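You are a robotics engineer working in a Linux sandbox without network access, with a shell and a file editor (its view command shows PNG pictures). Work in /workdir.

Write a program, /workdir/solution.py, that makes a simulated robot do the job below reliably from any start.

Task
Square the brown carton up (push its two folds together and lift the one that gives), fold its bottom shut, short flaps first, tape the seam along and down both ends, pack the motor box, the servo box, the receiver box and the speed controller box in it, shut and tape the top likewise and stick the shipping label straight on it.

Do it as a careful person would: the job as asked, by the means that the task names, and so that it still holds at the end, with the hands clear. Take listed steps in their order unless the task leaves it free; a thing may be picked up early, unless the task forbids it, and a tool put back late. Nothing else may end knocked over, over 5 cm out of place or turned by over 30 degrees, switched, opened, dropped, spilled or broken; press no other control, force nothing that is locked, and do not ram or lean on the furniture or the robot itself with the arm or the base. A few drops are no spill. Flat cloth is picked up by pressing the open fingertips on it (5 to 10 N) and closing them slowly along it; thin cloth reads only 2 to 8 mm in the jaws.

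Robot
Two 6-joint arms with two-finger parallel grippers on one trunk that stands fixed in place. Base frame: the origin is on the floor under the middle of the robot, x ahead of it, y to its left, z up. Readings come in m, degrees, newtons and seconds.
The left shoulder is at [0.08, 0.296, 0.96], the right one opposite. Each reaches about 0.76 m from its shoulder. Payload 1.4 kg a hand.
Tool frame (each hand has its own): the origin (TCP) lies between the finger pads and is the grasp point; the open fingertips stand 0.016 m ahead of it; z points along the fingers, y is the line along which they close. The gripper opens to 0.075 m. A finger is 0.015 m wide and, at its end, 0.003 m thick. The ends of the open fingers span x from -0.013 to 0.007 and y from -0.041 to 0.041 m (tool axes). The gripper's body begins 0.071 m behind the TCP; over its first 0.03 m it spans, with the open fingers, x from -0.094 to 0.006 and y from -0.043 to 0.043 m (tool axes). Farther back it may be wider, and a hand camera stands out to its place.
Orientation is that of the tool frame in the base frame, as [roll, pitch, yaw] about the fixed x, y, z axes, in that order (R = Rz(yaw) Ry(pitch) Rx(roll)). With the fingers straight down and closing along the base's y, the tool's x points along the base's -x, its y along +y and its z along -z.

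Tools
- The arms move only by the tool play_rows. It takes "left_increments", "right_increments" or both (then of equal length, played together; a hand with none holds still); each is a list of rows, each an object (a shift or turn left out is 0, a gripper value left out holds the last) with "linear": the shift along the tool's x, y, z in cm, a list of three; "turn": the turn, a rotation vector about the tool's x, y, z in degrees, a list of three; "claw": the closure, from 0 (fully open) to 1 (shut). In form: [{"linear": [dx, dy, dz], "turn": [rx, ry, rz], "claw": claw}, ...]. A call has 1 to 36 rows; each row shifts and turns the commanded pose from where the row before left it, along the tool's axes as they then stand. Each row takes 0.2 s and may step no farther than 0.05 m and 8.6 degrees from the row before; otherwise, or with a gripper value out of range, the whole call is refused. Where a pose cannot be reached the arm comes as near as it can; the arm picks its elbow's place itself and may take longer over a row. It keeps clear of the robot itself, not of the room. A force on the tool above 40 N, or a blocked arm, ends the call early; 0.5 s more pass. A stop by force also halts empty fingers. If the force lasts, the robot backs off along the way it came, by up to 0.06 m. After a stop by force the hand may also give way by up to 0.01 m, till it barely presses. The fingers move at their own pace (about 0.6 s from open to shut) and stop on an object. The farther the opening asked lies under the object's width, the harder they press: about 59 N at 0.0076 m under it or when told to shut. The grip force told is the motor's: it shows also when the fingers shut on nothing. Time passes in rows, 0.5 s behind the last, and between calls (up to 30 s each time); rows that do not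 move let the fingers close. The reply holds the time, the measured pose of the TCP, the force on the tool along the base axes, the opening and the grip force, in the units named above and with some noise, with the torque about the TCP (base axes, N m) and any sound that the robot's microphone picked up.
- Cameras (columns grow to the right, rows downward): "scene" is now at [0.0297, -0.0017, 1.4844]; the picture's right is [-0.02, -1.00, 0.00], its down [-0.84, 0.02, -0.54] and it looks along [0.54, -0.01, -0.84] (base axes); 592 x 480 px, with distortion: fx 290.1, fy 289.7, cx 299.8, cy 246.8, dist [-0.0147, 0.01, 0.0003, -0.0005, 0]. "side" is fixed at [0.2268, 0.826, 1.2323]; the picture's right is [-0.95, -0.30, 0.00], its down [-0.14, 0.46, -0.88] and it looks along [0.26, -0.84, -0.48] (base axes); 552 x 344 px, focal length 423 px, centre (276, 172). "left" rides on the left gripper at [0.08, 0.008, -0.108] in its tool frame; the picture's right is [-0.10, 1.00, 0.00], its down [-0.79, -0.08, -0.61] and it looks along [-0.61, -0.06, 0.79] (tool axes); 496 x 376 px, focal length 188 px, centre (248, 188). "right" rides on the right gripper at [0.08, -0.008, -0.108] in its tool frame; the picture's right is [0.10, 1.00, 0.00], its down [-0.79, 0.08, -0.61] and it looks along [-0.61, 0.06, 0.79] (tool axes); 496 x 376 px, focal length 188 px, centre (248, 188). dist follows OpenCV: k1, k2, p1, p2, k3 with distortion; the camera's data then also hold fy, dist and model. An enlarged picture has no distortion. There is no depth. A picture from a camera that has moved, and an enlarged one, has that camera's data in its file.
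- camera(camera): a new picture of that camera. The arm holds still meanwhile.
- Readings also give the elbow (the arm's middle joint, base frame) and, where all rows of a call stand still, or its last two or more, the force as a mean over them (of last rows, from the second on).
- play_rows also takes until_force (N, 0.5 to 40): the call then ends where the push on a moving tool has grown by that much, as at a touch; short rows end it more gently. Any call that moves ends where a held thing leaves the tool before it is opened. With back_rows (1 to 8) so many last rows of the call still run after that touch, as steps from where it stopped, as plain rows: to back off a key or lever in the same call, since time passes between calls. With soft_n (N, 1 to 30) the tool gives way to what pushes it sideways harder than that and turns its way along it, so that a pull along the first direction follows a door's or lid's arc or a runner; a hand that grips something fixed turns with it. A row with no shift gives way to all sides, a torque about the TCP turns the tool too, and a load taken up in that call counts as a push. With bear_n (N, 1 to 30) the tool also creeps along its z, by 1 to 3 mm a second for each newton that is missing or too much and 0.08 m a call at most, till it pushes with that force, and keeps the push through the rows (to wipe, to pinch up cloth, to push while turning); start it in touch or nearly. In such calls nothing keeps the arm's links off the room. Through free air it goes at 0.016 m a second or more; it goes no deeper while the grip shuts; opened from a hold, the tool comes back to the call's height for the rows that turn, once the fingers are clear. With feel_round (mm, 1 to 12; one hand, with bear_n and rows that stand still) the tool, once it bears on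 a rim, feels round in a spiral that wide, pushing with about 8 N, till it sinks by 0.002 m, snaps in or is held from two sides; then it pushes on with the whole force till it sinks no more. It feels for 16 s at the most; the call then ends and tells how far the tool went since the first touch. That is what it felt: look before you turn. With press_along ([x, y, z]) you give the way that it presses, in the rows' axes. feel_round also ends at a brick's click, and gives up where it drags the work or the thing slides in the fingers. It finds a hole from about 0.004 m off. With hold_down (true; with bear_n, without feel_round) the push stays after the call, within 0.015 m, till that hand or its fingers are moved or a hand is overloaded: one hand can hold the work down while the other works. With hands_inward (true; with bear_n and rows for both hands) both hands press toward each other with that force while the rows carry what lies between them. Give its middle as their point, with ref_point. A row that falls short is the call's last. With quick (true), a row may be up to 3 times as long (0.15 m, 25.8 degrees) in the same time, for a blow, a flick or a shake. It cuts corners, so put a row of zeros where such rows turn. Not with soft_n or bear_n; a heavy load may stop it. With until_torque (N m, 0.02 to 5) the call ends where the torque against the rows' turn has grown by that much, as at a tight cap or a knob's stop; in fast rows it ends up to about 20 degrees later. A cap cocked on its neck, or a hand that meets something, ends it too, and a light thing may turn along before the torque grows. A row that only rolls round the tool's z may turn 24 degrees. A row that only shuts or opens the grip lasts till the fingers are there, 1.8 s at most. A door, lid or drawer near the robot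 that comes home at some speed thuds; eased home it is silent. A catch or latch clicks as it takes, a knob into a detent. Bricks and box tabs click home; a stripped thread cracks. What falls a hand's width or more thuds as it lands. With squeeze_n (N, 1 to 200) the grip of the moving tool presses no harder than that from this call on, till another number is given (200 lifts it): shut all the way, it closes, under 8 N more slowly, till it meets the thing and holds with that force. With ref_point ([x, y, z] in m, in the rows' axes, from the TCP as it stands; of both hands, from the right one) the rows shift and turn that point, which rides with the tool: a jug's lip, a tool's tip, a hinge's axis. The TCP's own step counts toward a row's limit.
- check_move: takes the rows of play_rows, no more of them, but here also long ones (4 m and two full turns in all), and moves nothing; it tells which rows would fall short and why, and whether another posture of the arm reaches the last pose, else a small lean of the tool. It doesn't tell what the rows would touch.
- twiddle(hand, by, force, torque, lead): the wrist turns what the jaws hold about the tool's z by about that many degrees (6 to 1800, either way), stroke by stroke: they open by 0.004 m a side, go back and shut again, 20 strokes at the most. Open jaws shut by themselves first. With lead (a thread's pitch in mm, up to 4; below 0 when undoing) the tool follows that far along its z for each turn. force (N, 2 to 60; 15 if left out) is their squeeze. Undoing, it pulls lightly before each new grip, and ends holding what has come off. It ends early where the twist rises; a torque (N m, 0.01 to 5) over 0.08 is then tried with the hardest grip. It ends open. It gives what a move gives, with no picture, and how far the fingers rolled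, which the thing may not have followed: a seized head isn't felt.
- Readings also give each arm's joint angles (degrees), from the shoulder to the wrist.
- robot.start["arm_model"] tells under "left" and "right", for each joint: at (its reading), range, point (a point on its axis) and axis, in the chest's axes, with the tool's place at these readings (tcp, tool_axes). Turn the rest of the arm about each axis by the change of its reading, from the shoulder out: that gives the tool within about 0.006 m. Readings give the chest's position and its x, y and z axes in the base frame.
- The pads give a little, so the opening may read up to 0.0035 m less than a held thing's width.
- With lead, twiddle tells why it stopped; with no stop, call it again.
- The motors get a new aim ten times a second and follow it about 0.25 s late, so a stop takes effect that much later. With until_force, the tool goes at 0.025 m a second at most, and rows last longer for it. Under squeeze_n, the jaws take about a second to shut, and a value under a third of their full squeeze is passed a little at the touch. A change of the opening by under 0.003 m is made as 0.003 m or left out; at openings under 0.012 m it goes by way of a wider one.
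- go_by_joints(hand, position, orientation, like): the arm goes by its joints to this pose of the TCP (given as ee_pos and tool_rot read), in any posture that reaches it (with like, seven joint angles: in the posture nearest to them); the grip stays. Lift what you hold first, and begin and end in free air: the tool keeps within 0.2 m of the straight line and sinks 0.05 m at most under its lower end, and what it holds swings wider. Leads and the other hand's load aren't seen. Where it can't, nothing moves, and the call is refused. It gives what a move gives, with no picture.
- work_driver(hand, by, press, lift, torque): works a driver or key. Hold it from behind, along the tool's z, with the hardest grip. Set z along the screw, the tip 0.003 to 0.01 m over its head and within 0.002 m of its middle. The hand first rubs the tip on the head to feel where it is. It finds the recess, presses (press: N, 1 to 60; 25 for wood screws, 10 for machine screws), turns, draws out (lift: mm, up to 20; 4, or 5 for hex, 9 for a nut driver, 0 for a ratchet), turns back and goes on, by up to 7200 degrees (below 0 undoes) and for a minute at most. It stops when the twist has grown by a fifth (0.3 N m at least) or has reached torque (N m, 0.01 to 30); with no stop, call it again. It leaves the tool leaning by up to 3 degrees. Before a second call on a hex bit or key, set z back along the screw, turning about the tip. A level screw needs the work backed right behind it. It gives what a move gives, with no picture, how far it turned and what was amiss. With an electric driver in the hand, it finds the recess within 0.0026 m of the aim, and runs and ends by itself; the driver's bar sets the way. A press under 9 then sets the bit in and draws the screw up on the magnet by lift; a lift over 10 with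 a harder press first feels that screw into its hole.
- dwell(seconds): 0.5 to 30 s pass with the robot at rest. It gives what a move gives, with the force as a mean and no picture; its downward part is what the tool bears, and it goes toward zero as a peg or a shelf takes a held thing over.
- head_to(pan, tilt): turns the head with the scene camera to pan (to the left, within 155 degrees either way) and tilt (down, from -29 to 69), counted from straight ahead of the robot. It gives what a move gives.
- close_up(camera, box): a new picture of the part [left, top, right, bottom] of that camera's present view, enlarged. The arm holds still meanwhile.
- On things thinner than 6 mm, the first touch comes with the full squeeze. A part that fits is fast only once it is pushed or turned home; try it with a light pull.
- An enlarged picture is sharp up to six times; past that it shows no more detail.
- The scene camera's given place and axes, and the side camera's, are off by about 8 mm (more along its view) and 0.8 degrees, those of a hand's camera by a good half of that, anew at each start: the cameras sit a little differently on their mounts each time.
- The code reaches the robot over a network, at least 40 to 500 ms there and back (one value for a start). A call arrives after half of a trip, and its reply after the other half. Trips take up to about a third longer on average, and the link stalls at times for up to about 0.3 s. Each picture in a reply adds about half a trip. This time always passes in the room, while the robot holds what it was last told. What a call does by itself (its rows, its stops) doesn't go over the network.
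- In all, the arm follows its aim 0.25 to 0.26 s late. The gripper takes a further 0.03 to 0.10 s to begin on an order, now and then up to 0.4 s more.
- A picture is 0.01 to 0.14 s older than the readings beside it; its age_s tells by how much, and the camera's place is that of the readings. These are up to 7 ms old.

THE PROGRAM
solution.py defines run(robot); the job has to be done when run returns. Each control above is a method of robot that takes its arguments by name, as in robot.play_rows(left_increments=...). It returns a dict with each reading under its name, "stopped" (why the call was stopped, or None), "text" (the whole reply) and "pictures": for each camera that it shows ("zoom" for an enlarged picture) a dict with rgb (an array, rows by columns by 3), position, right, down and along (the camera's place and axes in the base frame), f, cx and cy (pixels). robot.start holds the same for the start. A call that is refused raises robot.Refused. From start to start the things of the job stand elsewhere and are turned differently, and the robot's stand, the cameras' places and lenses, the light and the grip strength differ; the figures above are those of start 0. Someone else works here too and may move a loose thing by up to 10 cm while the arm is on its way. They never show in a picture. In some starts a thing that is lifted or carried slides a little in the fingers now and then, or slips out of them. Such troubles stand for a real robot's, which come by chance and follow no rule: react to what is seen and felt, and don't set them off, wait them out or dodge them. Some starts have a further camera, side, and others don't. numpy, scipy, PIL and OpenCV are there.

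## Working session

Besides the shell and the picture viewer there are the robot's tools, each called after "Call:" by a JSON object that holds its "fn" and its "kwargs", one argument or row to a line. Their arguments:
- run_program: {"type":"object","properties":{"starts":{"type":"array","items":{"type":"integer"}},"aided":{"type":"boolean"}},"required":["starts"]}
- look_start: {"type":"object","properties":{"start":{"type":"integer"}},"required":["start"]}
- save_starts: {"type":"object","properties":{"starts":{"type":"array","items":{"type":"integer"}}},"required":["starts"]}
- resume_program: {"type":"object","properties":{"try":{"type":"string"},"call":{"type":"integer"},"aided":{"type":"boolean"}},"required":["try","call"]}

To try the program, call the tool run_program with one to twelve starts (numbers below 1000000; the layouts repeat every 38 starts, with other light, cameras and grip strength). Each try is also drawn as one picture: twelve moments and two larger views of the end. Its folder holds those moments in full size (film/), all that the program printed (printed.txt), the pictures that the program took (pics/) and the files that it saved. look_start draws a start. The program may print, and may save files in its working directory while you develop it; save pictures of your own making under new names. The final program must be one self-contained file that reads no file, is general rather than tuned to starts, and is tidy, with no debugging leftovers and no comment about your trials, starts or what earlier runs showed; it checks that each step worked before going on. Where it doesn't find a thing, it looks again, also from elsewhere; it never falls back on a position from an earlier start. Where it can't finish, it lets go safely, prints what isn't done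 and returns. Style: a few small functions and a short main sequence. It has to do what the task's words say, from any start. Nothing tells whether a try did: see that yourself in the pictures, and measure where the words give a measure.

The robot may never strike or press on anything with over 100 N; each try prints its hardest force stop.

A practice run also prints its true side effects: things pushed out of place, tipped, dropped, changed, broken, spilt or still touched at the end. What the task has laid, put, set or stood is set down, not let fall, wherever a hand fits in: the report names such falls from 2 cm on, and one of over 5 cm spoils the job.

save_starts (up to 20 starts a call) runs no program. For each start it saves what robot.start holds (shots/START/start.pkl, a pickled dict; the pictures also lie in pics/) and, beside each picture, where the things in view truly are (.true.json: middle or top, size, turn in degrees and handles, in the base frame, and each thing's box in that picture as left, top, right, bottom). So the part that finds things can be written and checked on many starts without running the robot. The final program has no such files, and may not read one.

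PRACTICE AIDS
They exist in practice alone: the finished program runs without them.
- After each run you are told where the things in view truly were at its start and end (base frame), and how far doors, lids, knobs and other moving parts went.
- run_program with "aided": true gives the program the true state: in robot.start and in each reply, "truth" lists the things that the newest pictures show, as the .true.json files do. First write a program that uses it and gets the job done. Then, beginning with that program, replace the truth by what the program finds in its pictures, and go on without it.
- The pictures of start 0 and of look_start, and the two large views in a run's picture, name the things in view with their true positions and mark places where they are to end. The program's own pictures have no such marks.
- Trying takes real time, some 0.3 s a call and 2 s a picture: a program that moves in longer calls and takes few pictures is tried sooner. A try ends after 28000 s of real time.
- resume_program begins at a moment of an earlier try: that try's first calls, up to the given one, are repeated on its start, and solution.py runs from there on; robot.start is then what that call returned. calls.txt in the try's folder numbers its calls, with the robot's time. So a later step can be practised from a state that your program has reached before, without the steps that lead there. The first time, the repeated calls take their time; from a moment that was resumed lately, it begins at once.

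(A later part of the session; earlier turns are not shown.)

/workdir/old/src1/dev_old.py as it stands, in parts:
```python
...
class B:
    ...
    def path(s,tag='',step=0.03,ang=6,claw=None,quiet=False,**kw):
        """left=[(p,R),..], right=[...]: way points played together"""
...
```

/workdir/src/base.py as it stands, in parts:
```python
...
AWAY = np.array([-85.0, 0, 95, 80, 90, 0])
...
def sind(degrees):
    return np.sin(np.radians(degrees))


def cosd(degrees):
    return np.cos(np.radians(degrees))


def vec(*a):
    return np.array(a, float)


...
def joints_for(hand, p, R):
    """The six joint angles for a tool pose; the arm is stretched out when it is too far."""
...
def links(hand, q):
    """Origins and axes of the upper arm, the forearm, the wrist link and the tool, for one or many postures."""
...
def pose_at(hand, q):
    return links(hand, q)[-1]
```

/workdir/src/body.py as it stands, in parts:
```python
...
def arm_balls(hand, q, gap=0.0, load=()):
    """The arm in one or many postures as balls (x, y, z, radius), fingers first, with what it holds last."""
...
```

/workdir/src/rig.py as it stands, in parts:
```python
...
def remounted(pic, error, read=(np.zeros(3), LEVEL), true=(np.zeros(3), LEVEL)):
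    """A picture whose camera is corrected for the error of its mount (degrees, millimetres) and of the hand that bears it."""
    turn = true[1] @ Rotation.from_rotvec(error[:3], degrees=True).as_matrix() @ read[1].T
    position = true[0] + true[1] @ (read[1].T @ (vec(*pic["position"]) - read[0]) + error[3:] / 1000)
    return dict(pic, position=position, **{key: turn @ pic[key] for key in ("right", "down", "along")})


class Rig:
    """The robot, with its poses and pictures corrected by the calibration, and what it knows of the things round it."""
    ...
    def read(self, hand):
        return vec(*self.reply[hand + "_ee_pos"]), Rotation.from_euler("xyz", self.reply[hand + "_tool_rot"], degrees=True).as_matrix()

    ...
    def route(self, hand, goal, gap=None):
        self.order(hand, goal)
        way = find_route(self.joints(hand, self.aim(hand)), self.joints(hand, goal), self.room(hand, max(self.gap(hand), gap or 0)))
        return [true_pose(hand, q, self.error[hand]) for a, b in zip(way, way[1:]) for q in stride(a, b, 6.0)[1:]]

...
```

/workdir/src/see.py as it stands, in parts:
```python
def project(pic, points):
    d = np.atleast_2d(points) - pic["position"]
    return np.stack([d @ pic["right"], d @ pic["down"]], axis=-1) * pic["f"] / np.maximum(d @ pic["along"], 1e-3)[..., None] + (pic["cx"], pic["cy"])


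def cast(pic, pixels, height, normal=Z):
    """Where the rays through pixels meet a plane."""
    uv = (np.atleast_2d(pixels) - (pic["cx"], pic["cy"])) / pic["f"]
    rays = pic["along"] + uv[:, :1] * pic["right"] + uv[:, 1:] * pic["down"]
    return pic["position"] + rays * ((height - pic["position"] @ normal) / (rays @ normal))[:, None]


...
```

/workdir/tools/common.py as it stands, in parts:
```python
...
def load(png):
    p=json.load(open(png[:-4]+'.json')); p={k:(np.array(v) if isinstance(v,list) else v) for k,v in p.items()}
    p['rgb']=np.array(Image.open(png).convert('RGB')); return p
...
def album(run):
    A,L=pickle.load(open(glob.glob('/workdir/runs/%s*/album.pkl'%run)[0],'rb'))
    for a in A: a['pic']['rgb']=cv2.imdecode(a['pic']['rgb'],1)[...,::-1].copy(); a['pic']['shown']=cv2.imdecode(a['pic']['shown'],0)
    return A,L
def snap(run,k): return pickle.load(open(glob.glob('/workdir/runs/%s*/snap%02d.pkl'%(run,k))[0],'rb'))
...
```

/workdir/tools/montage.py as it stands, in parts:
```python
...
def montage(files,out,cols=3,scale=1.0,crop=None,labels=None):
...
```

View /workdir/runs/093_start0/film.png

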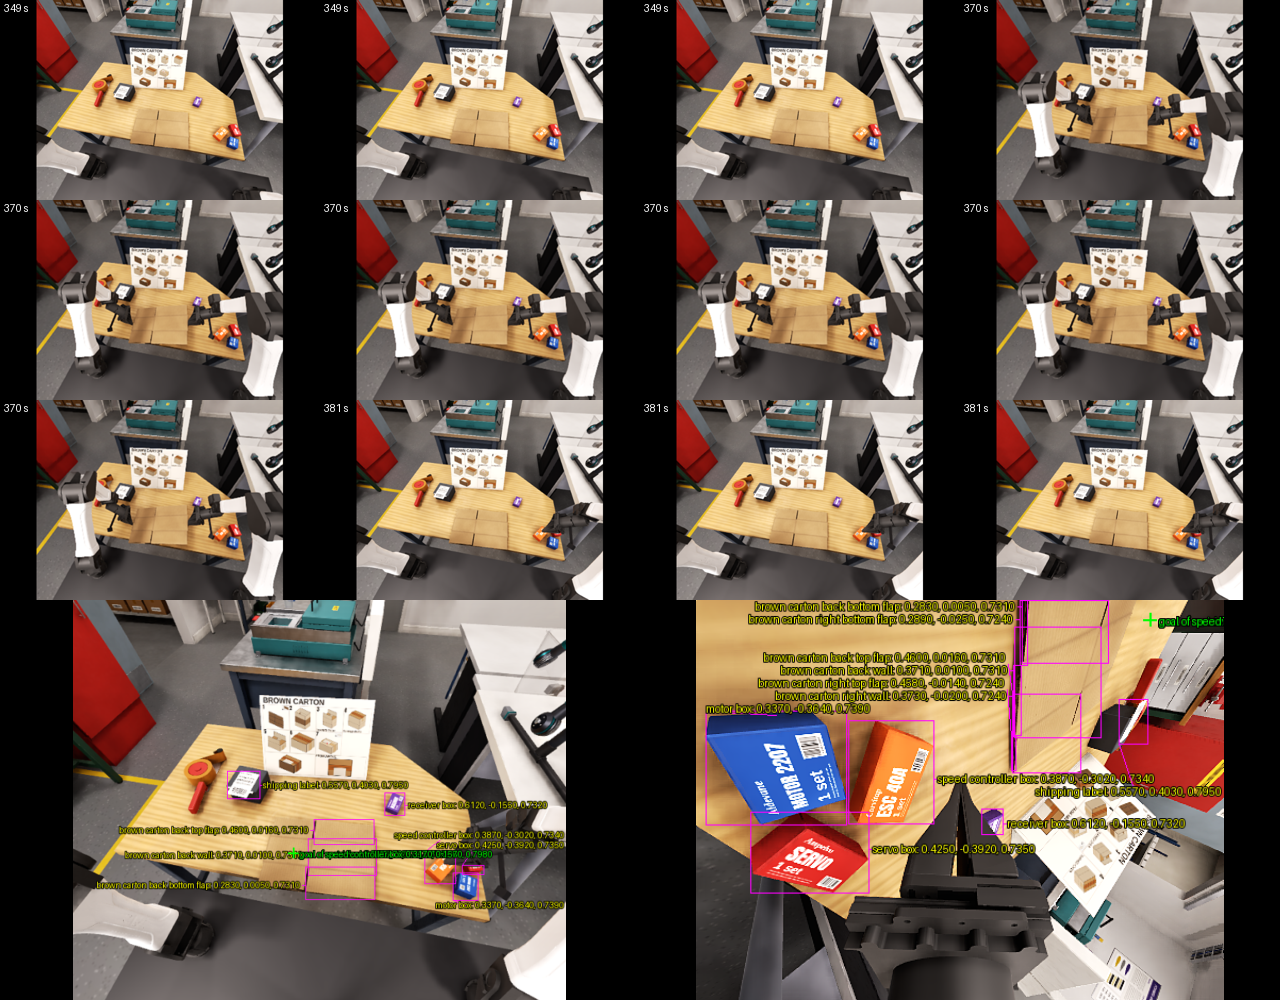

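```bash
cd /workdir && python3 - <<'E'
exec(open('/workdir/tools/common.py').read())
import json,glob
names=set()
for i in range(38):
    out={}
    for f in glob.glob(f'shots/{i}/pics/*.true.json'):
        d=json.load(open(f)); d=d if isinstance(d,list) else d.get('things',d)
        for t in d:
            names.add(t['name'])
            if 'hexa' in t['name']: out[t['name'][11:]]=(t.get('centre'),t.get('now'),t.get('size'))
    print(i,out)
print(names)
for r in ('090_start0','090_start15','090_start22','090_start32','090_start5','090_start9'):
    A,L=album(r); T={}
    for a in A: T.update({k:v.get('centre') for k,v in a['truth'].items() if 'hexa' in k})
    print(r,snap(r,1)['rig']['edges'],T)
E
```

```text
0 {'third motor': ([0.462, -0.669, 1.048], -0.0, None)}
1 {'third motor': ([0.562, -0.719, 1.048], -0.0, None)}
2 {}
3 {'third motor': ([0.462, -0.769, 1.048], -0.0, None)}
4 {}
5 {}
6 {}
7 {}
8 {}
9 {}
10 {}
11 {}
12 {'third motor': ([0.512, -0.619, 1.048], -0.0, None)}
13 {}
14 {'third motor': ([0.462, -0.669, 1.048], -0.0, None)}
15 {}
16 {}
17 {}
18 {}
19 {}
20 {}
21 {'third motor': ([0.462, -0.669, 1.048], -0.0, None)}
22 {}
23 {'third motor': ([0.462, -0.669, 1.048], -0.0, None)}
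24 {}
25 {}
26 {'third motor': ([0.512, -0.769, 1.048], -0.0, None)}
27 {}
28 {}
29 {}
30 {}
31 {'third motor': ([0.562, -0.719, 1.048], -0.0, None)}
32 {}
33 {'third motor': ([0.562, -0.669, 1.048], -0.0, None)}
34 {'third motor': ([0.462, -0.669, 1.048], -0.0, None)}
35 {'third motor': ([0.512, -0.669, 1.048], -0.0, None)}
36 {}
37 {}
{'brown carton back wall', 'brown carton back bottom flap', 'brown carton back top flap', 'brown carton right top flap', 'near folding arm', 'brown carton left wall', 'receiver box', 'brown carton left top flap', 'brown carton right bottom flap', 'speed controller box', 'red tape gun', 'hexacopter third motor', 'shipping label', 'brown carton front top flap', 'label feeder', 'motor box', 'brown carton front bottom flap', 'brown carton', 'brown carton right wall', 'servo box', 'brown carton inside', 'brown carton left bottom flap'}
090_start0 (0.2520000000000001, -0.4319999999999997, 0.7800000000000014) {'hexacopter third motor': [0.462, -0.669, 1.048]}
090_start15 (0.2560000000000001, -0.47999999999999976, 0.7352000000000014) {'hexacopter third motor': [0.462, -0.719, 1.048], 'hexacopter second motor': [0.737, -0.543, 1.045]}
090_start22 (0.29600000000000015, -0.5239999999999998, 0.6640000000000013) {}
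090_start32 (0.3440000000000002, -0.5239999999999998, 0.7440000000000013) {'hexacopter second motor': [0.837, -0.593, 1.045]}
090_start5 (0.20400000000000007, -0.48399999999999976, 0.7160000000000013) {'hexacopter third motor': [0.412, -0.719, 1.048], 'hexacopter second motor': [0.687, -0.543, 1.045]}
090_start9 (0.2560000000000001, -0.47999999999999976, 0.7160000000000013) {}
```

```bash
cd /workdir && python3 - <<'E'
exec(open('/workdir/tools/common.py').read())
ims=[]
for r in ('090_start0','090_start15','090_start22','090_start32','090_start5','090_start9'):
    A,L=album(r); p=A[0]['pic']; im=p['rgb'].copy()
    for c in [(0.462,-0.669,1.06)]:
        for rad in (0.2,):
            P=np.array([(c[0]+rad*cosd(t),c[1]+rad*sind(t),c[2]) for t in range(0,360,6)])
            for u,v in project(p,P): cv2.circle(im,(int(u),int(v)),1,(0,255,0),-1)
    ims.append(Image.fromarray(im))
for i in (0,3,7):
    import os
    f=f'shots/{i}/pics/000_side.png'
    if os.path.exists(f): ims.append(Image.open(f).convert('RGB'))
montage(ims,'/workdir/v/b.png',3,0.9)
E
```

```text
(no output)
```

View /workdir/v/b.png

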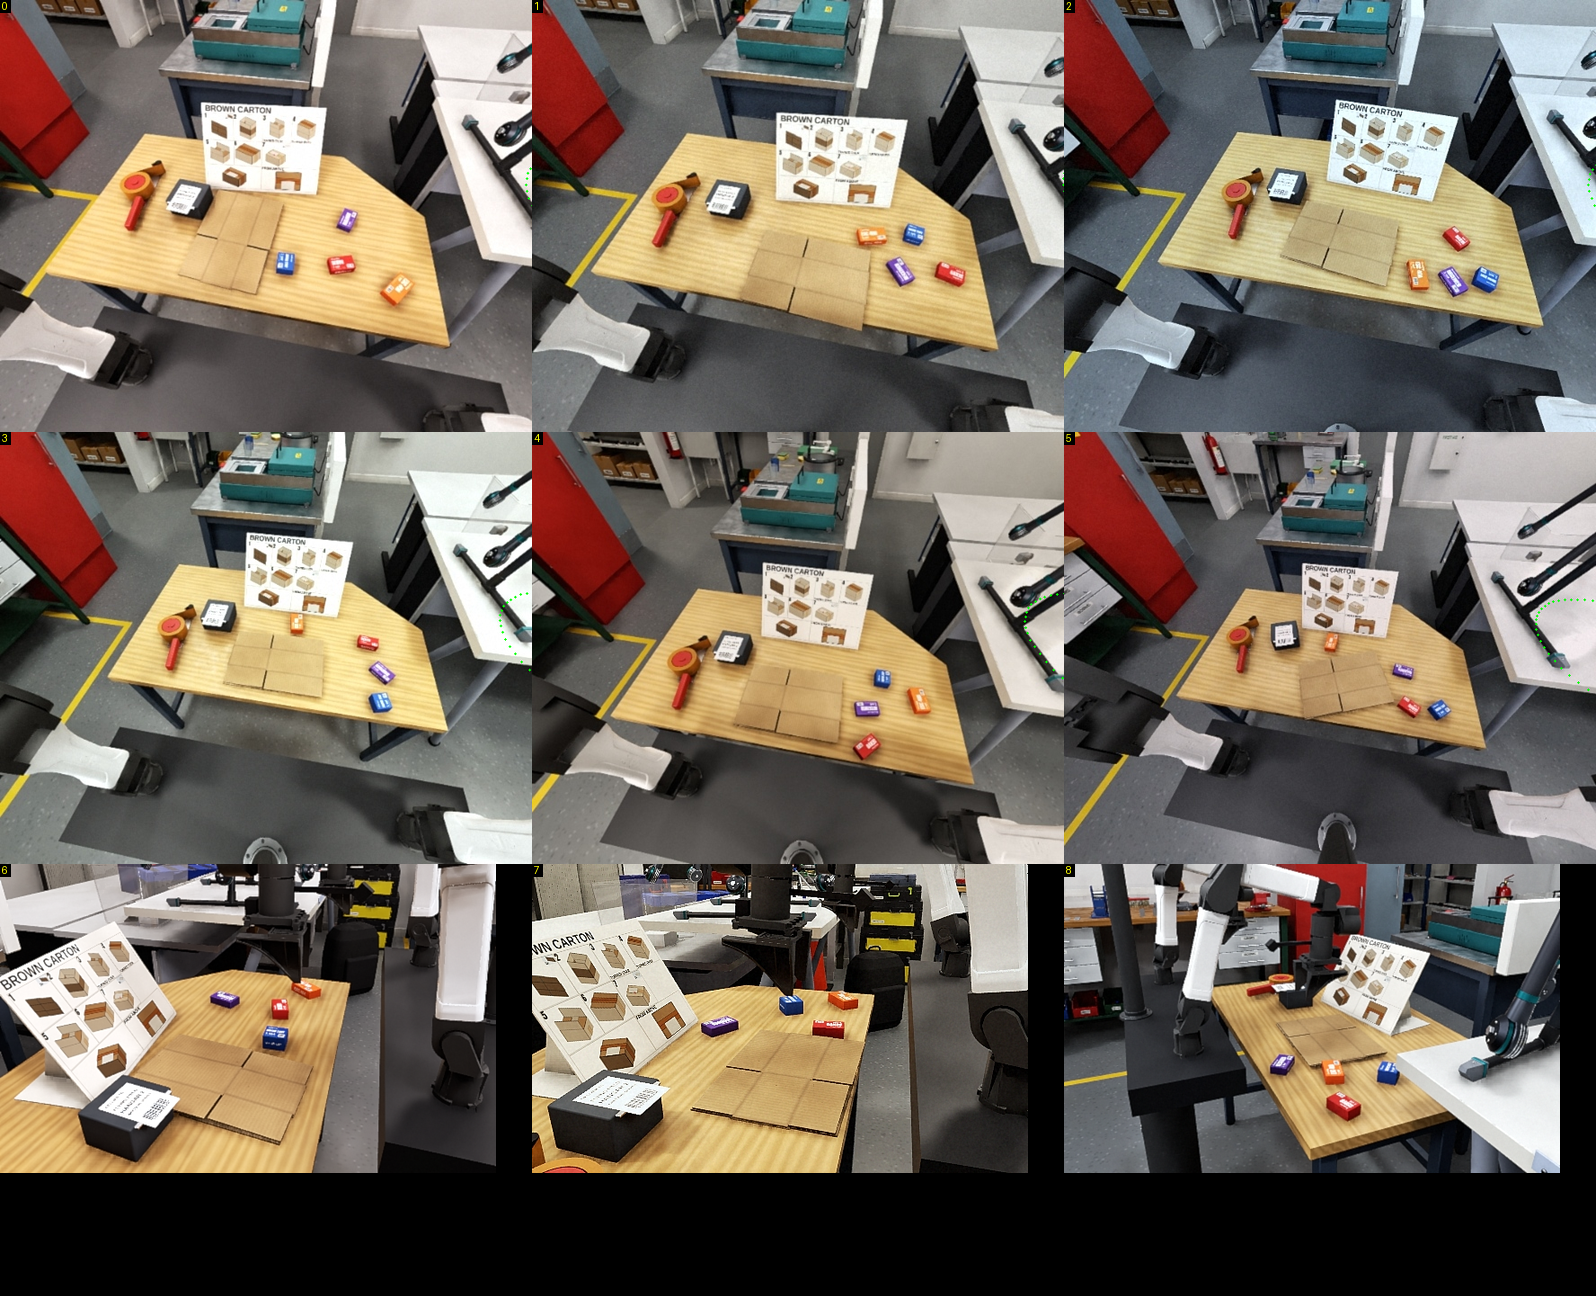

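```bash
cd /workdir && python3 - <<'E'
exec(open('/workdir/tools/common.py').read())
ims=[]
for r in ('090_start0','090_start32','090_start5','090_start9'):
    A,L=album(r); p=remounted(A[0]['pic'],L['mount']['scene']); im=p['rgb'][60:380,432:].copy(); im=cv2.resize(im,None,fx=2.5,fy=2.5,interpolation=cv2.INTER_CUBIC)
    for x in range(440,592,20): cv2.putText(im,str(x),(int((x-432)*2.5),10),0,0.35,(255,0,0)); cv2.line(im,(int((x-432)*2.5),0),(int((x-432)*2.5),800),(255,0,0),1) if x%40==0 else 0
    for y in range(80,380,40): cv2.putText(im,str(y),(0,int((y-60)*2.5)),0,0.35,(255,0,0)); cv2.line(im,(0,int((y-60)*2.5)),(400,int((y-60)*2.5)),(255,0,0),1)
    ims.append(Image.fromarray(im)); print(r,{k:v for k,v in p.items() if k not in('rgb','shown')})
montage(ims,'/workdir/v/b.png',4,1)
print(json.load(open('shots/7/pics/000_side.json')))
d=json.load(open('shots/7/pics/000_side.true.json')); print([(t['name'],t.get('centre')) for t in (d if isinstance(d,list) else d['things']) if 'flap' not in t['name']])
E
```

```text
090_start0 {'position': array([0.0527, 0.0206, 1.4701]), 'right': array([ 0.174 , -0.9847,  0.0028]), 'down': array([-0.8118, -0.145 , -0.5657]), 'along': array([ 0.5574,  0.096 , -0.8247]), 'f': 290.1, 'cx': 299.8, 'cy': 246.8, 'fy': 289.7, 'dist': array([-0.0147,  0.01  ,  0.0003, -0.0005,  0.    ]), 'model': 'radial', 'age_s': 0.092}
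090_start32 {'position': array([0.0569, 0.0078, 1.4933]), 'right': array([ 0.1628, -0.9866, -0.008 ]), 'down': array([-0.8273, -0.1321, -0.5459]), 'along': array([ 0.5376,  0.0954, -0.8378]), 'f': 261.0, 'cx': 299.8, 'cy': 246.8, 'fy': 260.6, 'dist': array([-0.0147,  0.01  ,  0.0003, -0.0005,  0.    ]), 'model': 'radial', 'age_s': 0.023}
090_start5 {'position': array([0.0466, 0.0175, 1.4953]), 'right': array([ 0.1753, -0.9845,  0.0058]), 'down': array([-0.8077, -0.1472, -0.5709]), 'along': array([ 0.563 ,  0.0953, -0.821 ]), 'f': 253.2, 'cx': 299.8, 'cy': 246.8, 'fy': 252.9, 'dist': array([-0.0147,  0.01  ,  0.0003, -0.0005,  0.    ]), 'model': 'radial', 'age_s': 0.032}
090_start9 {'position': array([0.0412, 0.0159, 1.504 ]), 'right': array([ 0.1676, -0.9858, -0.0111]), 'down': array([-0.8186, -0.1328, -0.5588]), 'along': array([ 0.5495,  0.1027, -0.8292]), 'f': 228.3, 'cx': 299.8, 'cy': 246.8, 'fy': 228.1, 'dist': array([-0.0147,  0.01  ,  0.0003, -0.0005,  0.    ]), 'model': 'radial', 'age_s': 0.043}
{'position': [-0.0301, -1.2569, 1.3034], 'right': [0.9199, -0.3921, 0.0], 'down': [-0.1467, -0.3442, -0.9274], 'along': [0.3636, 0.8531, -0.3741], 'f': 472.6, 'cx': 276.0, 'cy': 172.0, 'age_s': 0.092}
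[('brown carton', [0.526, -0.014, 0.722]), ('motor box', [0.565, -0.395, 0.739]), ('brown carton inside', None), ('servo box', [0.381, -0.485, 0.735]), ('receiver box', [0.318, -0.225, 0.732]), ('speed controller box', [0.431, -0.322, 0.734]), ('shipping label', [0.52, 0.274, 0.795]), ('brown carton right wall', [0.518, -0.194, 0.724]), ('brown carton back wall', [0.519, -0.163, 0.731]), ('red tape gun', [0.527, 0.456, 0.749]), ('label feeder', [0.546, 0.273, 0.757])]
```

View /workdir/v/b.png

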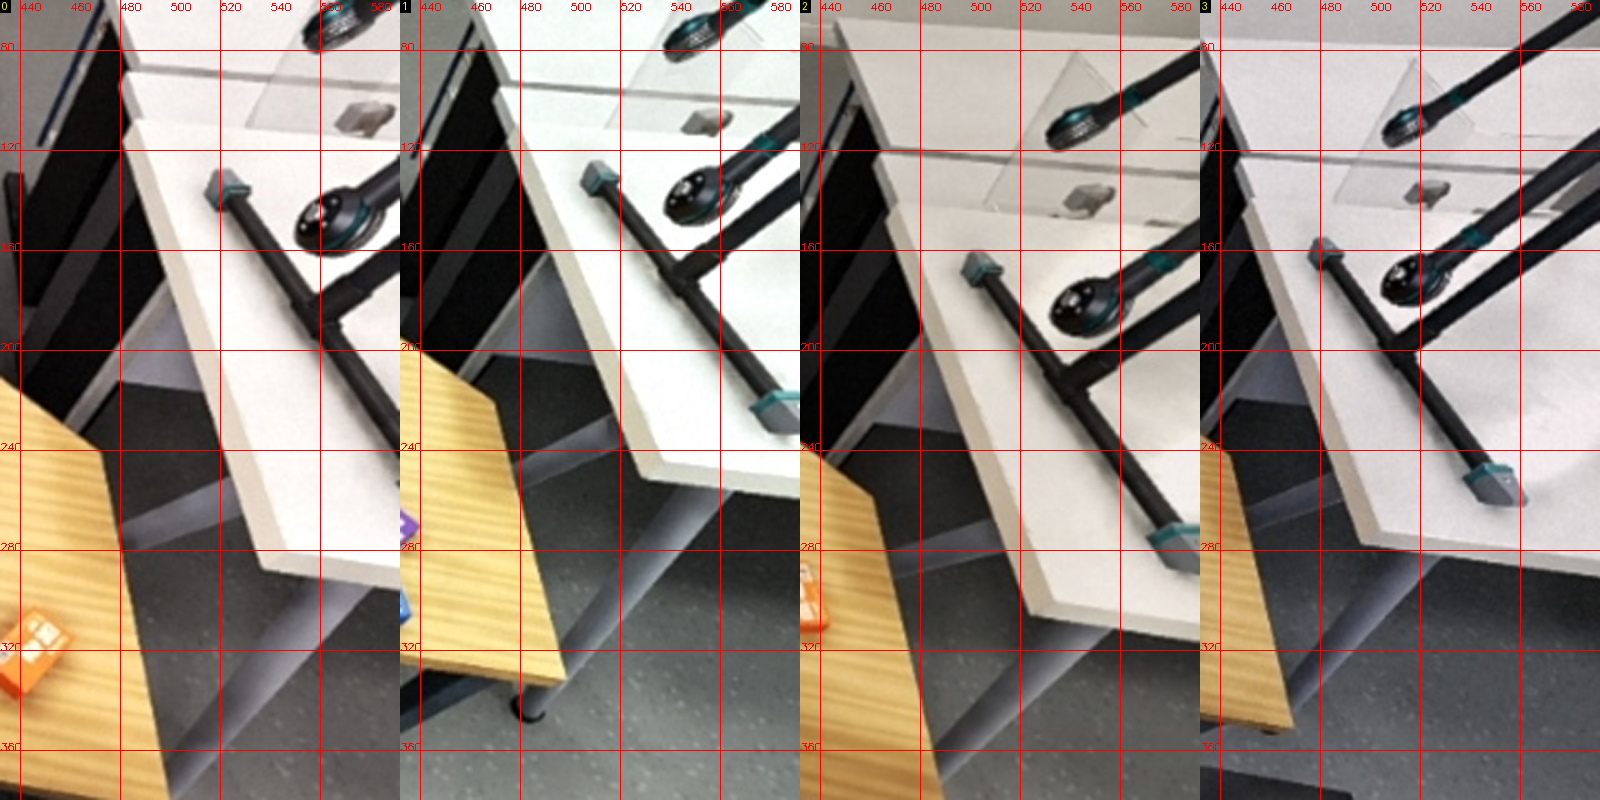

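```bash
cd /workdir && python3 - <<'E'
exec(open('/workdir/tools/common.py').read())
obs={'090_start0':((0,0),[(547,281),(487,110),(590,289)]),'090_start32':((0.1,-0.1),[(537,244.5),(478,110),(590,252)]),'090_start5':((-0.05,-0.05),[(533,300),(471,141),(590,309)]),'090_start9':((0,-0.05),[(504,271.5),(453,141),(590,284)])}
P={}
for r in obs:
    A,L=album(r); P[r]=remounted(A[0]['pic'],L['mount']['scene'])
for k in (0,1):
    f=lambda x:np.ravel([project(P[r],x+np.r_[obs[r][0],0])[0]-obs[r][1][k] for r in obs])
    s=least_squares(f,vec(0.4,-0.5,0.9)); print(s.x,s.fun.round(1))
for z in (0.88,0.9,0.92):
  for r in obs: print(z,r,cast(P[r],obs[r][1],z)[:,:2]-obs[r][0] if 0 else (cast(P[r],obs[r][1],z)[:,:2]-obs[r][0]).ravel())
E
```

```text
[ 0.4625 -0.485   0.8776] [-0.9 -1.4  2.8  0.9 -1.4 -0.2 -0.1  1. ]
[ 1.5237 -0.6382  0.6872] [-0.5  1.1  1.8  0.1 -1.1 -0.5 -0.2 -0.9]
0.88 090_start0 [ 0.4575 -0.4839  1.1694 -0.4792  0.453  -0.5733]
0.88 090_start32 [ 0.4626 -0.4762  1.1485 -0.4525  0.459  -0.6104]
0.88 090_start5 [ 0.4614 -0.4865  1.1804 -0.4737  0.461  -0.6217]
0.88 090_start9 [ 0.4649 -0.4845  1.166  -0.4713  0.4613 -0.7169]
0.9 090_start0 [ 0.4438 -0.4668  1.1316 -0.4622  0.4394 -0.5532]
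0.9 090_start32 [ 0.4461 -0.4572  1.1096 -0.4343  0.4426 -0.587 ]
0.9 090_start5 [ 0.4495 -0.4684  1.1451 -0.4561  0.4492 -0.5993]
0.9 090_start9 [ 0.4513 -0.4669  1.1299 -0.4541  0.4479 -0.6918]
0.92 090_start0 [ 0.4301 -0.4497  1.0937 -0.4453  0.4258 -0.5331]
0.92 090_start32 [ 0.4296 -0.4381  1.0707 -0.416   0.4263 -0.5636]
0.92 090_start5 [ 0.4376 -0.4504  1.1099 -0.4385  0.4373 -0.5769]
0.92 090_start9 [ 0.4377 -0.4492  1.0939 -0.4368  0.4344 -0.6667]
```

```bash
cd /workdir && python3 - <<'E'
exec(open('/workdir/tools/common.py').read())
import json,glob
for i in range(38):
    for f in glob.glob(f'shots/{i}/pics/*.true.json'):
        d=json.load(open(f)); d=d if isinstance(d,list) else d.get('things',d)
        for t in d:
            if 'folding' in t['name']: print(i,t)
A,L=album('093_start0'); S=snap('090_start0',3)['rig']
class R: start={}
mv={c:d for c,tag,d in L['moves']}
rig=Rig.__new__(Rig); rig.__dict__.update(S)
rig.pose=lambda h: mv[200]['right'][1] if h=='right' else mv[202]['left'][1]
rig.aim=lambda h: mv[200]['right'][0]
rig.gap=lambda h:0
way=rig.route('right',pose_at('right',AWAY))
for p in way:
    q=joints_for('right',*p); print(q.round(),*[x[0].round(3) for x in links('right',q)], arm_balls('right',q)[0][-10,:3].round(3))
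E
grep -h "leant" runs/08*/printed.txt runs/07*/printed.txt| head; grep -l "leant" runs/*/printed.txt
```

```text
14 {'name': 'near folding arm', 'centre': [0.516, -0.692, 1.194], 'handles': [[0.502, -0.687, 1.147]], 'moves': 'turns', 'axis': [0.48, 0.88, -0.04], 'pivot': [0.566, -0.712, 1.382], 'now': -0.0, 'shut_open': [0.0, 74.0], 'box': [92, 0, 114, 33]}
14 {'name': 'near folding arm', 'centre': [0.516, -0.692, 1.194], 'handles': [[0.502, -0.687, 1.147]], 'moves': 'turns', 'axis': [0.48, 0.88, -0.04], 'pivot': [0.566, -0.712, 1.382], 'now': -0.0, 'shut_open': [0.0, 74.0]}
14 {'name': 'near folding arm', 'centre': [0.516, -0.692, 1.194], 'handles': [[0.502, -0.687, 1.147]], 'moves': 'turns', 'axis': [0.48, 0.88, -0.04], 'pivot': [0.566, -0.712, 1.382], 'now': -0.0, 'shut_open': [0.0, 74.0], 'box': [0, 309, 57, 376]}
14 {'name': 'near folding arm', 'centre': [0.516, -0.692, 1.194], 'handles': [[0.502, -0.687, 1.147]], 'moves': 'turns', 'axis': [0.48, 0.88, -0.04], 'pivot': [0.566, -0.712, 1.382], 'now': -0.0, 'shut_open': [0.0, 74.0]}
[ -1.  43. 109.  29.  38.  -1.] [ 0.259 -0.304  1.154] [ 0.428 -0.307  0.967] [ 0.427 -0.307  0.893] [ 0.383 -0.176  0.79 ] [ 0.295 -0.268  0.863]
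[ -6.  40. 110.  34.  41.  -3.] [ 0.247 -0.321  1.164] [ 0.423 -0.341  0.984] [ 0.419 -0.34   0.91 ] [ 0.384 -0.213  0.801] [ 0.29  -0.295  0.879]
[-12.  36. 110.  38.  45.  -6.] [ 0.233 -0.336  1.173] [ 0.414 -0.374  1.001] [ 0.408 -0.372  0.927] [ 0.379 -0.248  0.812] [ 0.281 -0.32   0.895]
[-17.  33. 111.  43.  48.  -8.] [ 0.217 -0.348  1.181] [ 0.401 -0.405  1.018] [ 0.393 -0.402  0.944] [ 0.369 -0.283  0.823] [ 0.269 -0.344  0.912]
[-22.  30. 112.  47.  51. -10.] [ 0.201 -0.358  1.189] [ 0.385 -0.434  1.034] [ 0.375 -0.43   0.961] [ 0.354 -0.314  0.835] [ 0.253 -0.366  0.929]
[-28.  27. 112.  52.  54. -12.] [ 0.183 -0.365  1.196] [ 0.366 -0.461  1.05 ] [ 0.354 -0.454  0.977] [ 0.335 -0.343  0.847] [ 0.235 -0.386  0.946]
[-33.  24. 113.  56.  57. -15.] [ 0.166 -0.369  1.202] [ 0.343 -0.484  1.065] [ 0.33  -0.476  0.993] [ 0.313 -0.368  0.86 ] [ 0.214 -0.403  0.963]
[-38.  20. 114.  61.  60. -17.] [ 0.148 -0.37   1.207] [ 0.319 -0.505  1.08 ] [ 0.304 -0.494  1.009] [ 0.287 -0.389  0.873] [ 0.191 -0.416  0.981]
[-44.  17. 114.  65.  63. -19.] [ 0.131 -0.368  1.212] [ 0.293 -0.522  1.095] [ 0.277 -0.508  1.024] [ 0.259 -0.405  0.887] [ 0.166 -0.426  0.999]
[-49.  14. 115.  70.  67. -22.] [ 0.115 -0.363  1.216] [ 0.265 -0.536  1.109] [ 0.249 -0.518  1.039] [ 0.23  -0.417  0.901] [ 0.141 -0.432  1.017]
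[-54.  12. 112.  71.  70. -19.] [ 0.104 -0.361  1.218] [ 0.243 -0.553  1.131] [ 0.231 -0.537  1.059] [ 0.219 -0.444  0.915] [ 0.133 -0.44   1.034]
[-59.  10. 109.  72.  73. -15.] [ 0.094 -0.357  1.22 ] [ 0.218 -0.566  1.153] [ 0.21  -0.553  1.08 ] [ 0.204 -0.47   0.93 ] [ 0.124 -0.446  1.051]
[-64.   8. 106.  74.  77. -12.] [ 0.085 -0.351  1.221] [ 0.192 -0.575  1.175] [ 0.187 -0.565  1.102] [ 0.185 -0.493  0.946] [ 0.114 -0.45   1.067]
[-70.   6. 104.  75.  80.  -9.] [ 0.077 -0.345  1.223] [ 0.164 -0.58   1.197] [ 0.162 -0.574  1.123] [ 0.163 -0.512  0.963] [ 0.104 -0.452  1.084]
[-75.   4. 101.  77.  83.  -6.] [ 0.07  -0.337  1.223] [ 0.137 -0.58   1.219] [ 0.136 -0.578  1.145] [ 0.138 -0.528  0.981] [ 0.093 -0.453  1.099]
[-80.   2.  98.  78.  87.  -3.] [ 0.065 -0.329  1.224] [ 0.109 -0.577  1.241] [ 0.11  -0.579  1.167] [ 0.11  -0.539  1.   ] [ 0.083 -0.451  1.115]
[-85.  -0.  95.  80.  90.   0.] [ 0.062 -0.32   1.224] [ 0.083 -0.568  1.262] [ 0.084 -0.575  1.189] [ 0.081 -0.545  1.019] [ 0.073 -0.448  1.129]
   #286 tape_seam the right forearm leant on something, up to 13 N
   #287 tape_seam the right forearm leant on something, up to 13 N
    ["right hand out of reach, approached as far as the arm can: row 17 (row 17: the arm would meet the robot's body; short by 0.016 m and 2.0 degrees)", 'the right forearm leant on something, up to 11 N', 'heard: snap']
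runs/006_start19/printed.txt
runs/007_start15/printed.txt
runs/017_start15/printed.txt
runs/025_start15/printed.txt
runs/061_start15/printed.txt
runs/068_start15/printed.txt
runs/071_start15/printed.txt
runs/084_start0/printed.txt
runs/090_start32/printed.txt
runs/092_start0/printed.txt
runs/093_start0/printed.txt
```

```bash
cd /workdir && python3 - <<'E'
exec(open('/workdir/tools/common.py').read())
p=load('shots/7/pics/000_side.png')
print('wood corner',cast(p,(274,325),0.72))
for z in (0.86,0.88,0.9,0.92,0.95): print(z,cast(p,(370,214),z)-cast(p,(274,325),0.72)*(1,1,0))
ims=[]
import os
for i in range(38):
    f=f'shots/{i}/pics/000_side.png'
    if os.path.exists(f):
        j=json.load(open(f[:-4]+'.json')); print(i,j['position'],j['along'])
ims=[Image.open('shots/0/pics/000_right.png').convert('RGB'),Image.open('shots/14/pics/000_right.png').convert('RGB'),Image.open('shots/12/pics/000_right.png').convert('RGB'),Image.open('shots/21/pics/000_right.png').convert('RGB')]
montage(ims,'/workdir/v/b.png',2,1.5)
E
```

```text
wood corner [[ 0.24   -0.6138  0.72  ]]
0.86 [[0.2481 0.08   0.86  ]]
0.88 [[0.2247 0.0474 0.88  ]]
0.9 [[0.2013 0.0148 0.9   ]]
0.92 [[ 0.178  -0.0178  0.92  ]]
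0.95 [[ 0.1429 -0.0667  0.95  ]]
0 [0.2268, 0.826, 1.2323] [0.2615, -0.8383, -0.4784]
1 [0.0041, -0.8162, 1.0524] [0.5108, 0.833, -0.2127]
2 [-0.0644, -0.8568, 1.1287] [0.51, 0.8136, -0.2792]
3 [0.2096, 0.7795, 1.1159] [0.2482, -0.9053, -0.3448]
4 [0.0082, 0.8714, 1.2279] [0.3961, -0.8305, -0.3916]
5 [0.1586, 0.8836, 1.0804] [0.2795, -0.9209, -0.2716]
6 [0.0749, -0.8711, 1.1983] [0.3072, 0.85, -0.4279]
7 [-0.0301, -1.2569, 1.3034] [0.3636, 0.8531, -0.3741]
8 [0.129, 0.778, 1.1671] [0.3951, -0.8408, -0.37]
9 [0.0066, -0.7062, 1.1072] [0.4247, 0.8394, -0.339]
10 [0.0348, -0.8638, 1.0409] [0.3509, 0.9046, -0.2421]
11 [-0.0128, 0.7716, 1.064] [0.5034, -0.8277, -0.2478]
12 [0.1719, 0.8665, 1.2704] [0.3362, -0.7912, -0.5108]
13 [-0.0256, -0.7824, 1.216] [0.4964, 0.7618, -0.4163]
14 [0.742, 0.8412, 1.1912] [-0.4482, -0.7995, -0.3999]
15 [-0.0344, 0.7172, 1.2191] [0.5048, -0.7454, -0.4354]
16 [0.2057, 0.8806, 1.261] [0.2591, -0.8307, -0.4927]
17 [-0.0294, -0.8393, 1.1313] [0.5286, 0.7738, -0.3489]
18 [-0.0092, 1.0881, 1.2402] [0.3317, -0.8883, -0.3177]
19 [-0.0416, 0.7078, 1.0307] [0.583, -0.7863, -0.2047]
20 [0.0044, 0.7176, 1.0883] [0.4478, -0.834, -0.3225]
21 [-0.1063, 0.7399, 1.1263] [0.5497, -0.7644, -0.3369]
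22 [-0.042, -0.7549, 1.0395] [0.6126, 0.7526, -0.2414]
23 [-0.0551, 0.7884, 1.05] [0.6186, -0.7452, -0.2491]
24 [-0.038, -0.7451, 1.1369] [0.5155, 0.7861, -0.341]
25 [0.1338, 0.8077, 1.2165] [0.3478, -0.8091, -0.4737]
26 [-0.8317, -2.3479, 1.7119] [0.453, 0.8374, -0.3061]
27 [-0.0149, 0.7447, 1.1273] [0.608, -0.7167, -0.3417]
28 [0.109, -1.1328, 1.2261] [0.2657, 0.8993, -0.3474]
29 [0.1402, 0.8067, 1.2552] [0.3708, -0.7898, -0.4886]
30 [0.0799, 1.157, 1.2089] [0.3426, -0.8912, -0.2974]
31 [0.1727, 0.7823, 1.1758] [0.3909, -0.8033, -0.4494]
32 [-0.1448, -0.7607, 1.0426] [0.6246, 0.7557, -0.1969]
33 [0.1363, 0.8037, 1.2693] [0.3819, -0.7901, -0.4796]
34 [0.1029, 0.8289, 1.1906] [0.3681, -0.8181, -0.4419]
35 [0.1731, 0.8047, 1.2542] [0.3611, -0.7936, -0.4897]
36 [0.0441, 0.7098, 1.1625] [0.5071, -0.7719, -0.3835]
37 [0.0783, -0.8987, 1.0588] [0.3352, 0.9151, -0.2243]
```

View /workdir/v/b.png

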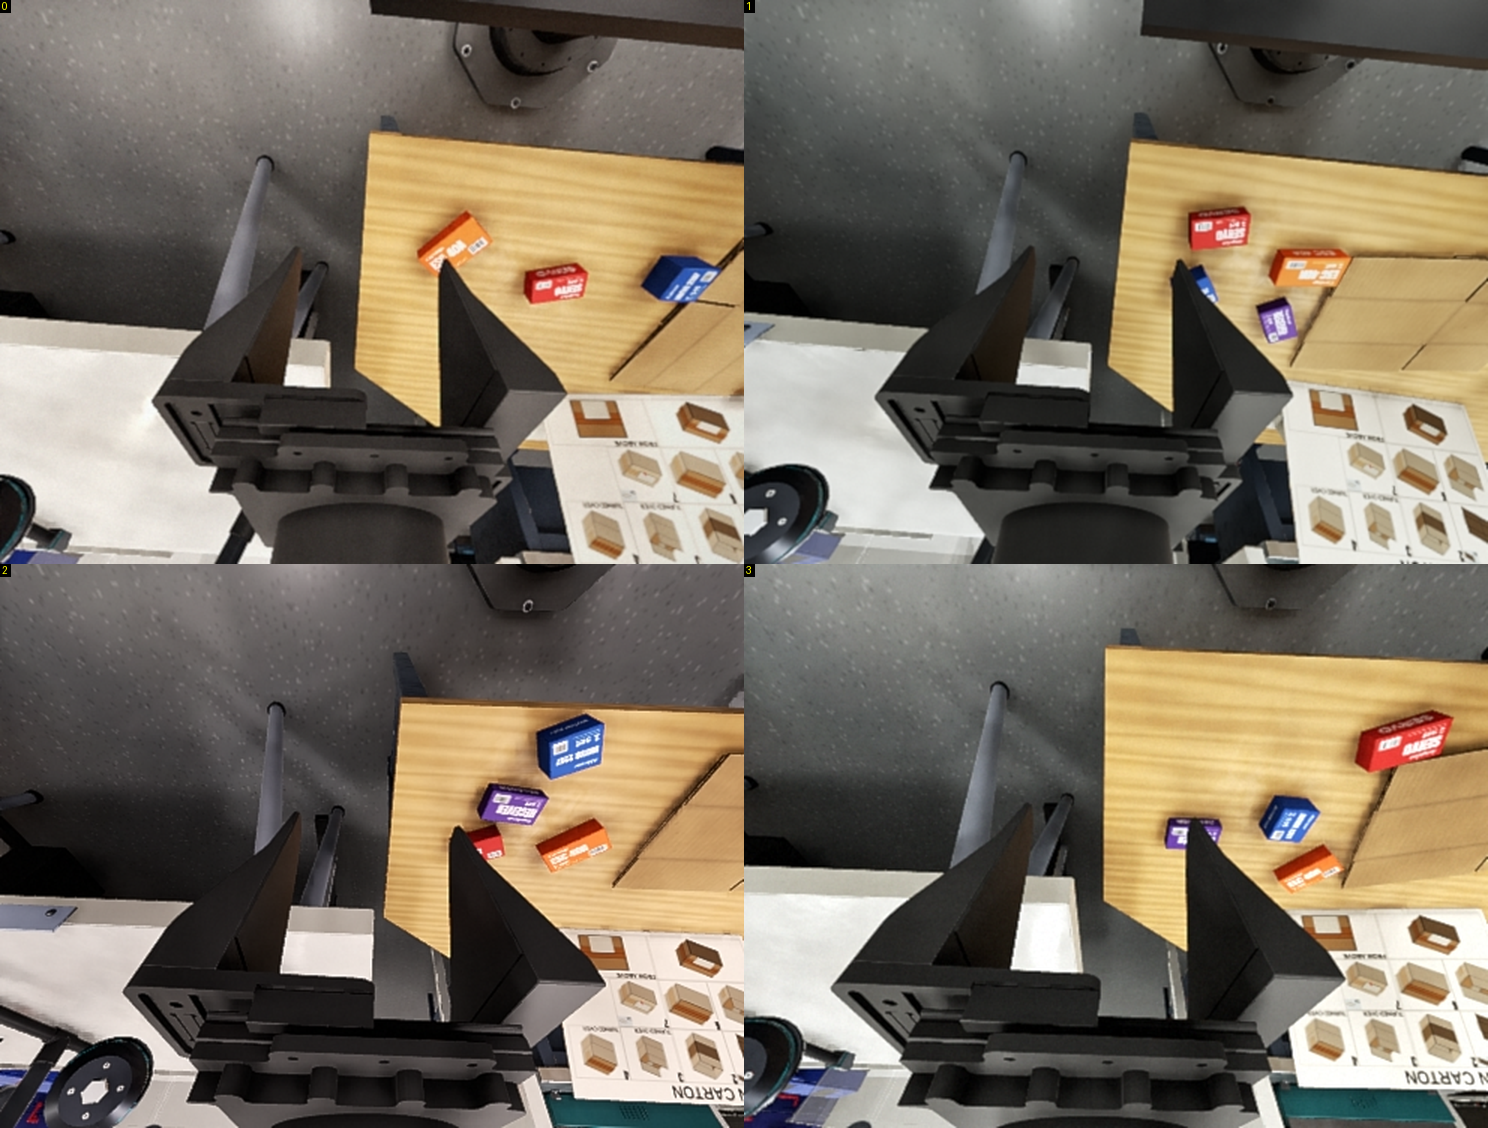

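```bash
cd /workdir && python3 - <<'E'
exec(open('/workdir/tools/common.py').read())
A,L=album('090_start0'); h=remounted(A[0]['pic'],L['mount']['scene']); p=load('shots/0/pics/000_right.png')
s=least_squares(lambda x:np.r_[project(h,x)[0]-(547,281),project(p,x)[0]-(221,243)],vec(0.4,-0.5,0.9)); print(s.x,s.fun)
s=least_squares(lambda x:np.r_[project(h,x)[0]-(537,288),project(p,x)[0]-(220,227)],vec(0.4,-0.5,0.9)); print(s.x,s.fun)
print(cast(p,[(247,88),(237,246)],0.72))
for q in ([-12,36,110,38,45,-6],[-17,33,111,43,48,-8],[-22,30,112,47,51,-10],[-28,27,112,52,54,-12]): print(arm_balls('right',vec(*q))[0][-9:-6].round(3).ravel())
E
grep -n "leant" -B3 -A3 runs/090_start32/printed.txt | cut -c1-200
```

```text
[ 0.4244 -0.4421  0.9302] [ 0.3503 -0.4831  0.2126 -0.3326]
[ 0.4291 -0.4467  0.8968] [ 1.1942 -1.881   0.7568 -1.36  ]
[[ 0.2712 -0.4236  0.72  ]
 [ 0.7295 -0.4135  0.72  ]]
[ 0.469 -0.387  0.926  0.038  0.456 -0.384  0.967  0.035  0.414 -0.375  1.004  0.045]
[ 0.451 -0.42   0.937  0.038  0.44  -0.416  0.979  0.035  0.401 -0.404  1.018  0.045]
[ 0.431 -0.45   0.95   0.038  0.421 -0.446  0.992  0.035  0.385 -0.431  1.033  0.045]
[ 0.407 -0.484  0.965  0.038  0.399 -0.48   1.008  0.035  0.365 -0.462  1.05   0.045]
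28-   #227 handle 0 -1 0 ('err', '2 -2 0', -1.0)
29-   #237 carton r90 440 48 36 90 |  s0.09 err 4 4 1 0 -1 flaps 90 89 90 90 ? ? ? 0
30-   #238 peek -6 1 yaw -0.0 flaps 90 89 90 90 ? ? ? 0
31:   #239 tape_seam the right forearm leant on something, up to 8 N
32-   #240 roller (-0.14, -0.04, -8) at -137 -5 -40 al -8 shift 0 3 gap 22
33-   #241 tape_seam heard: rip
34-   #241 roller (-0.116, -0.04, -8, 5) at -115 1 -40 al -8 shift 0 2 gap 22
```

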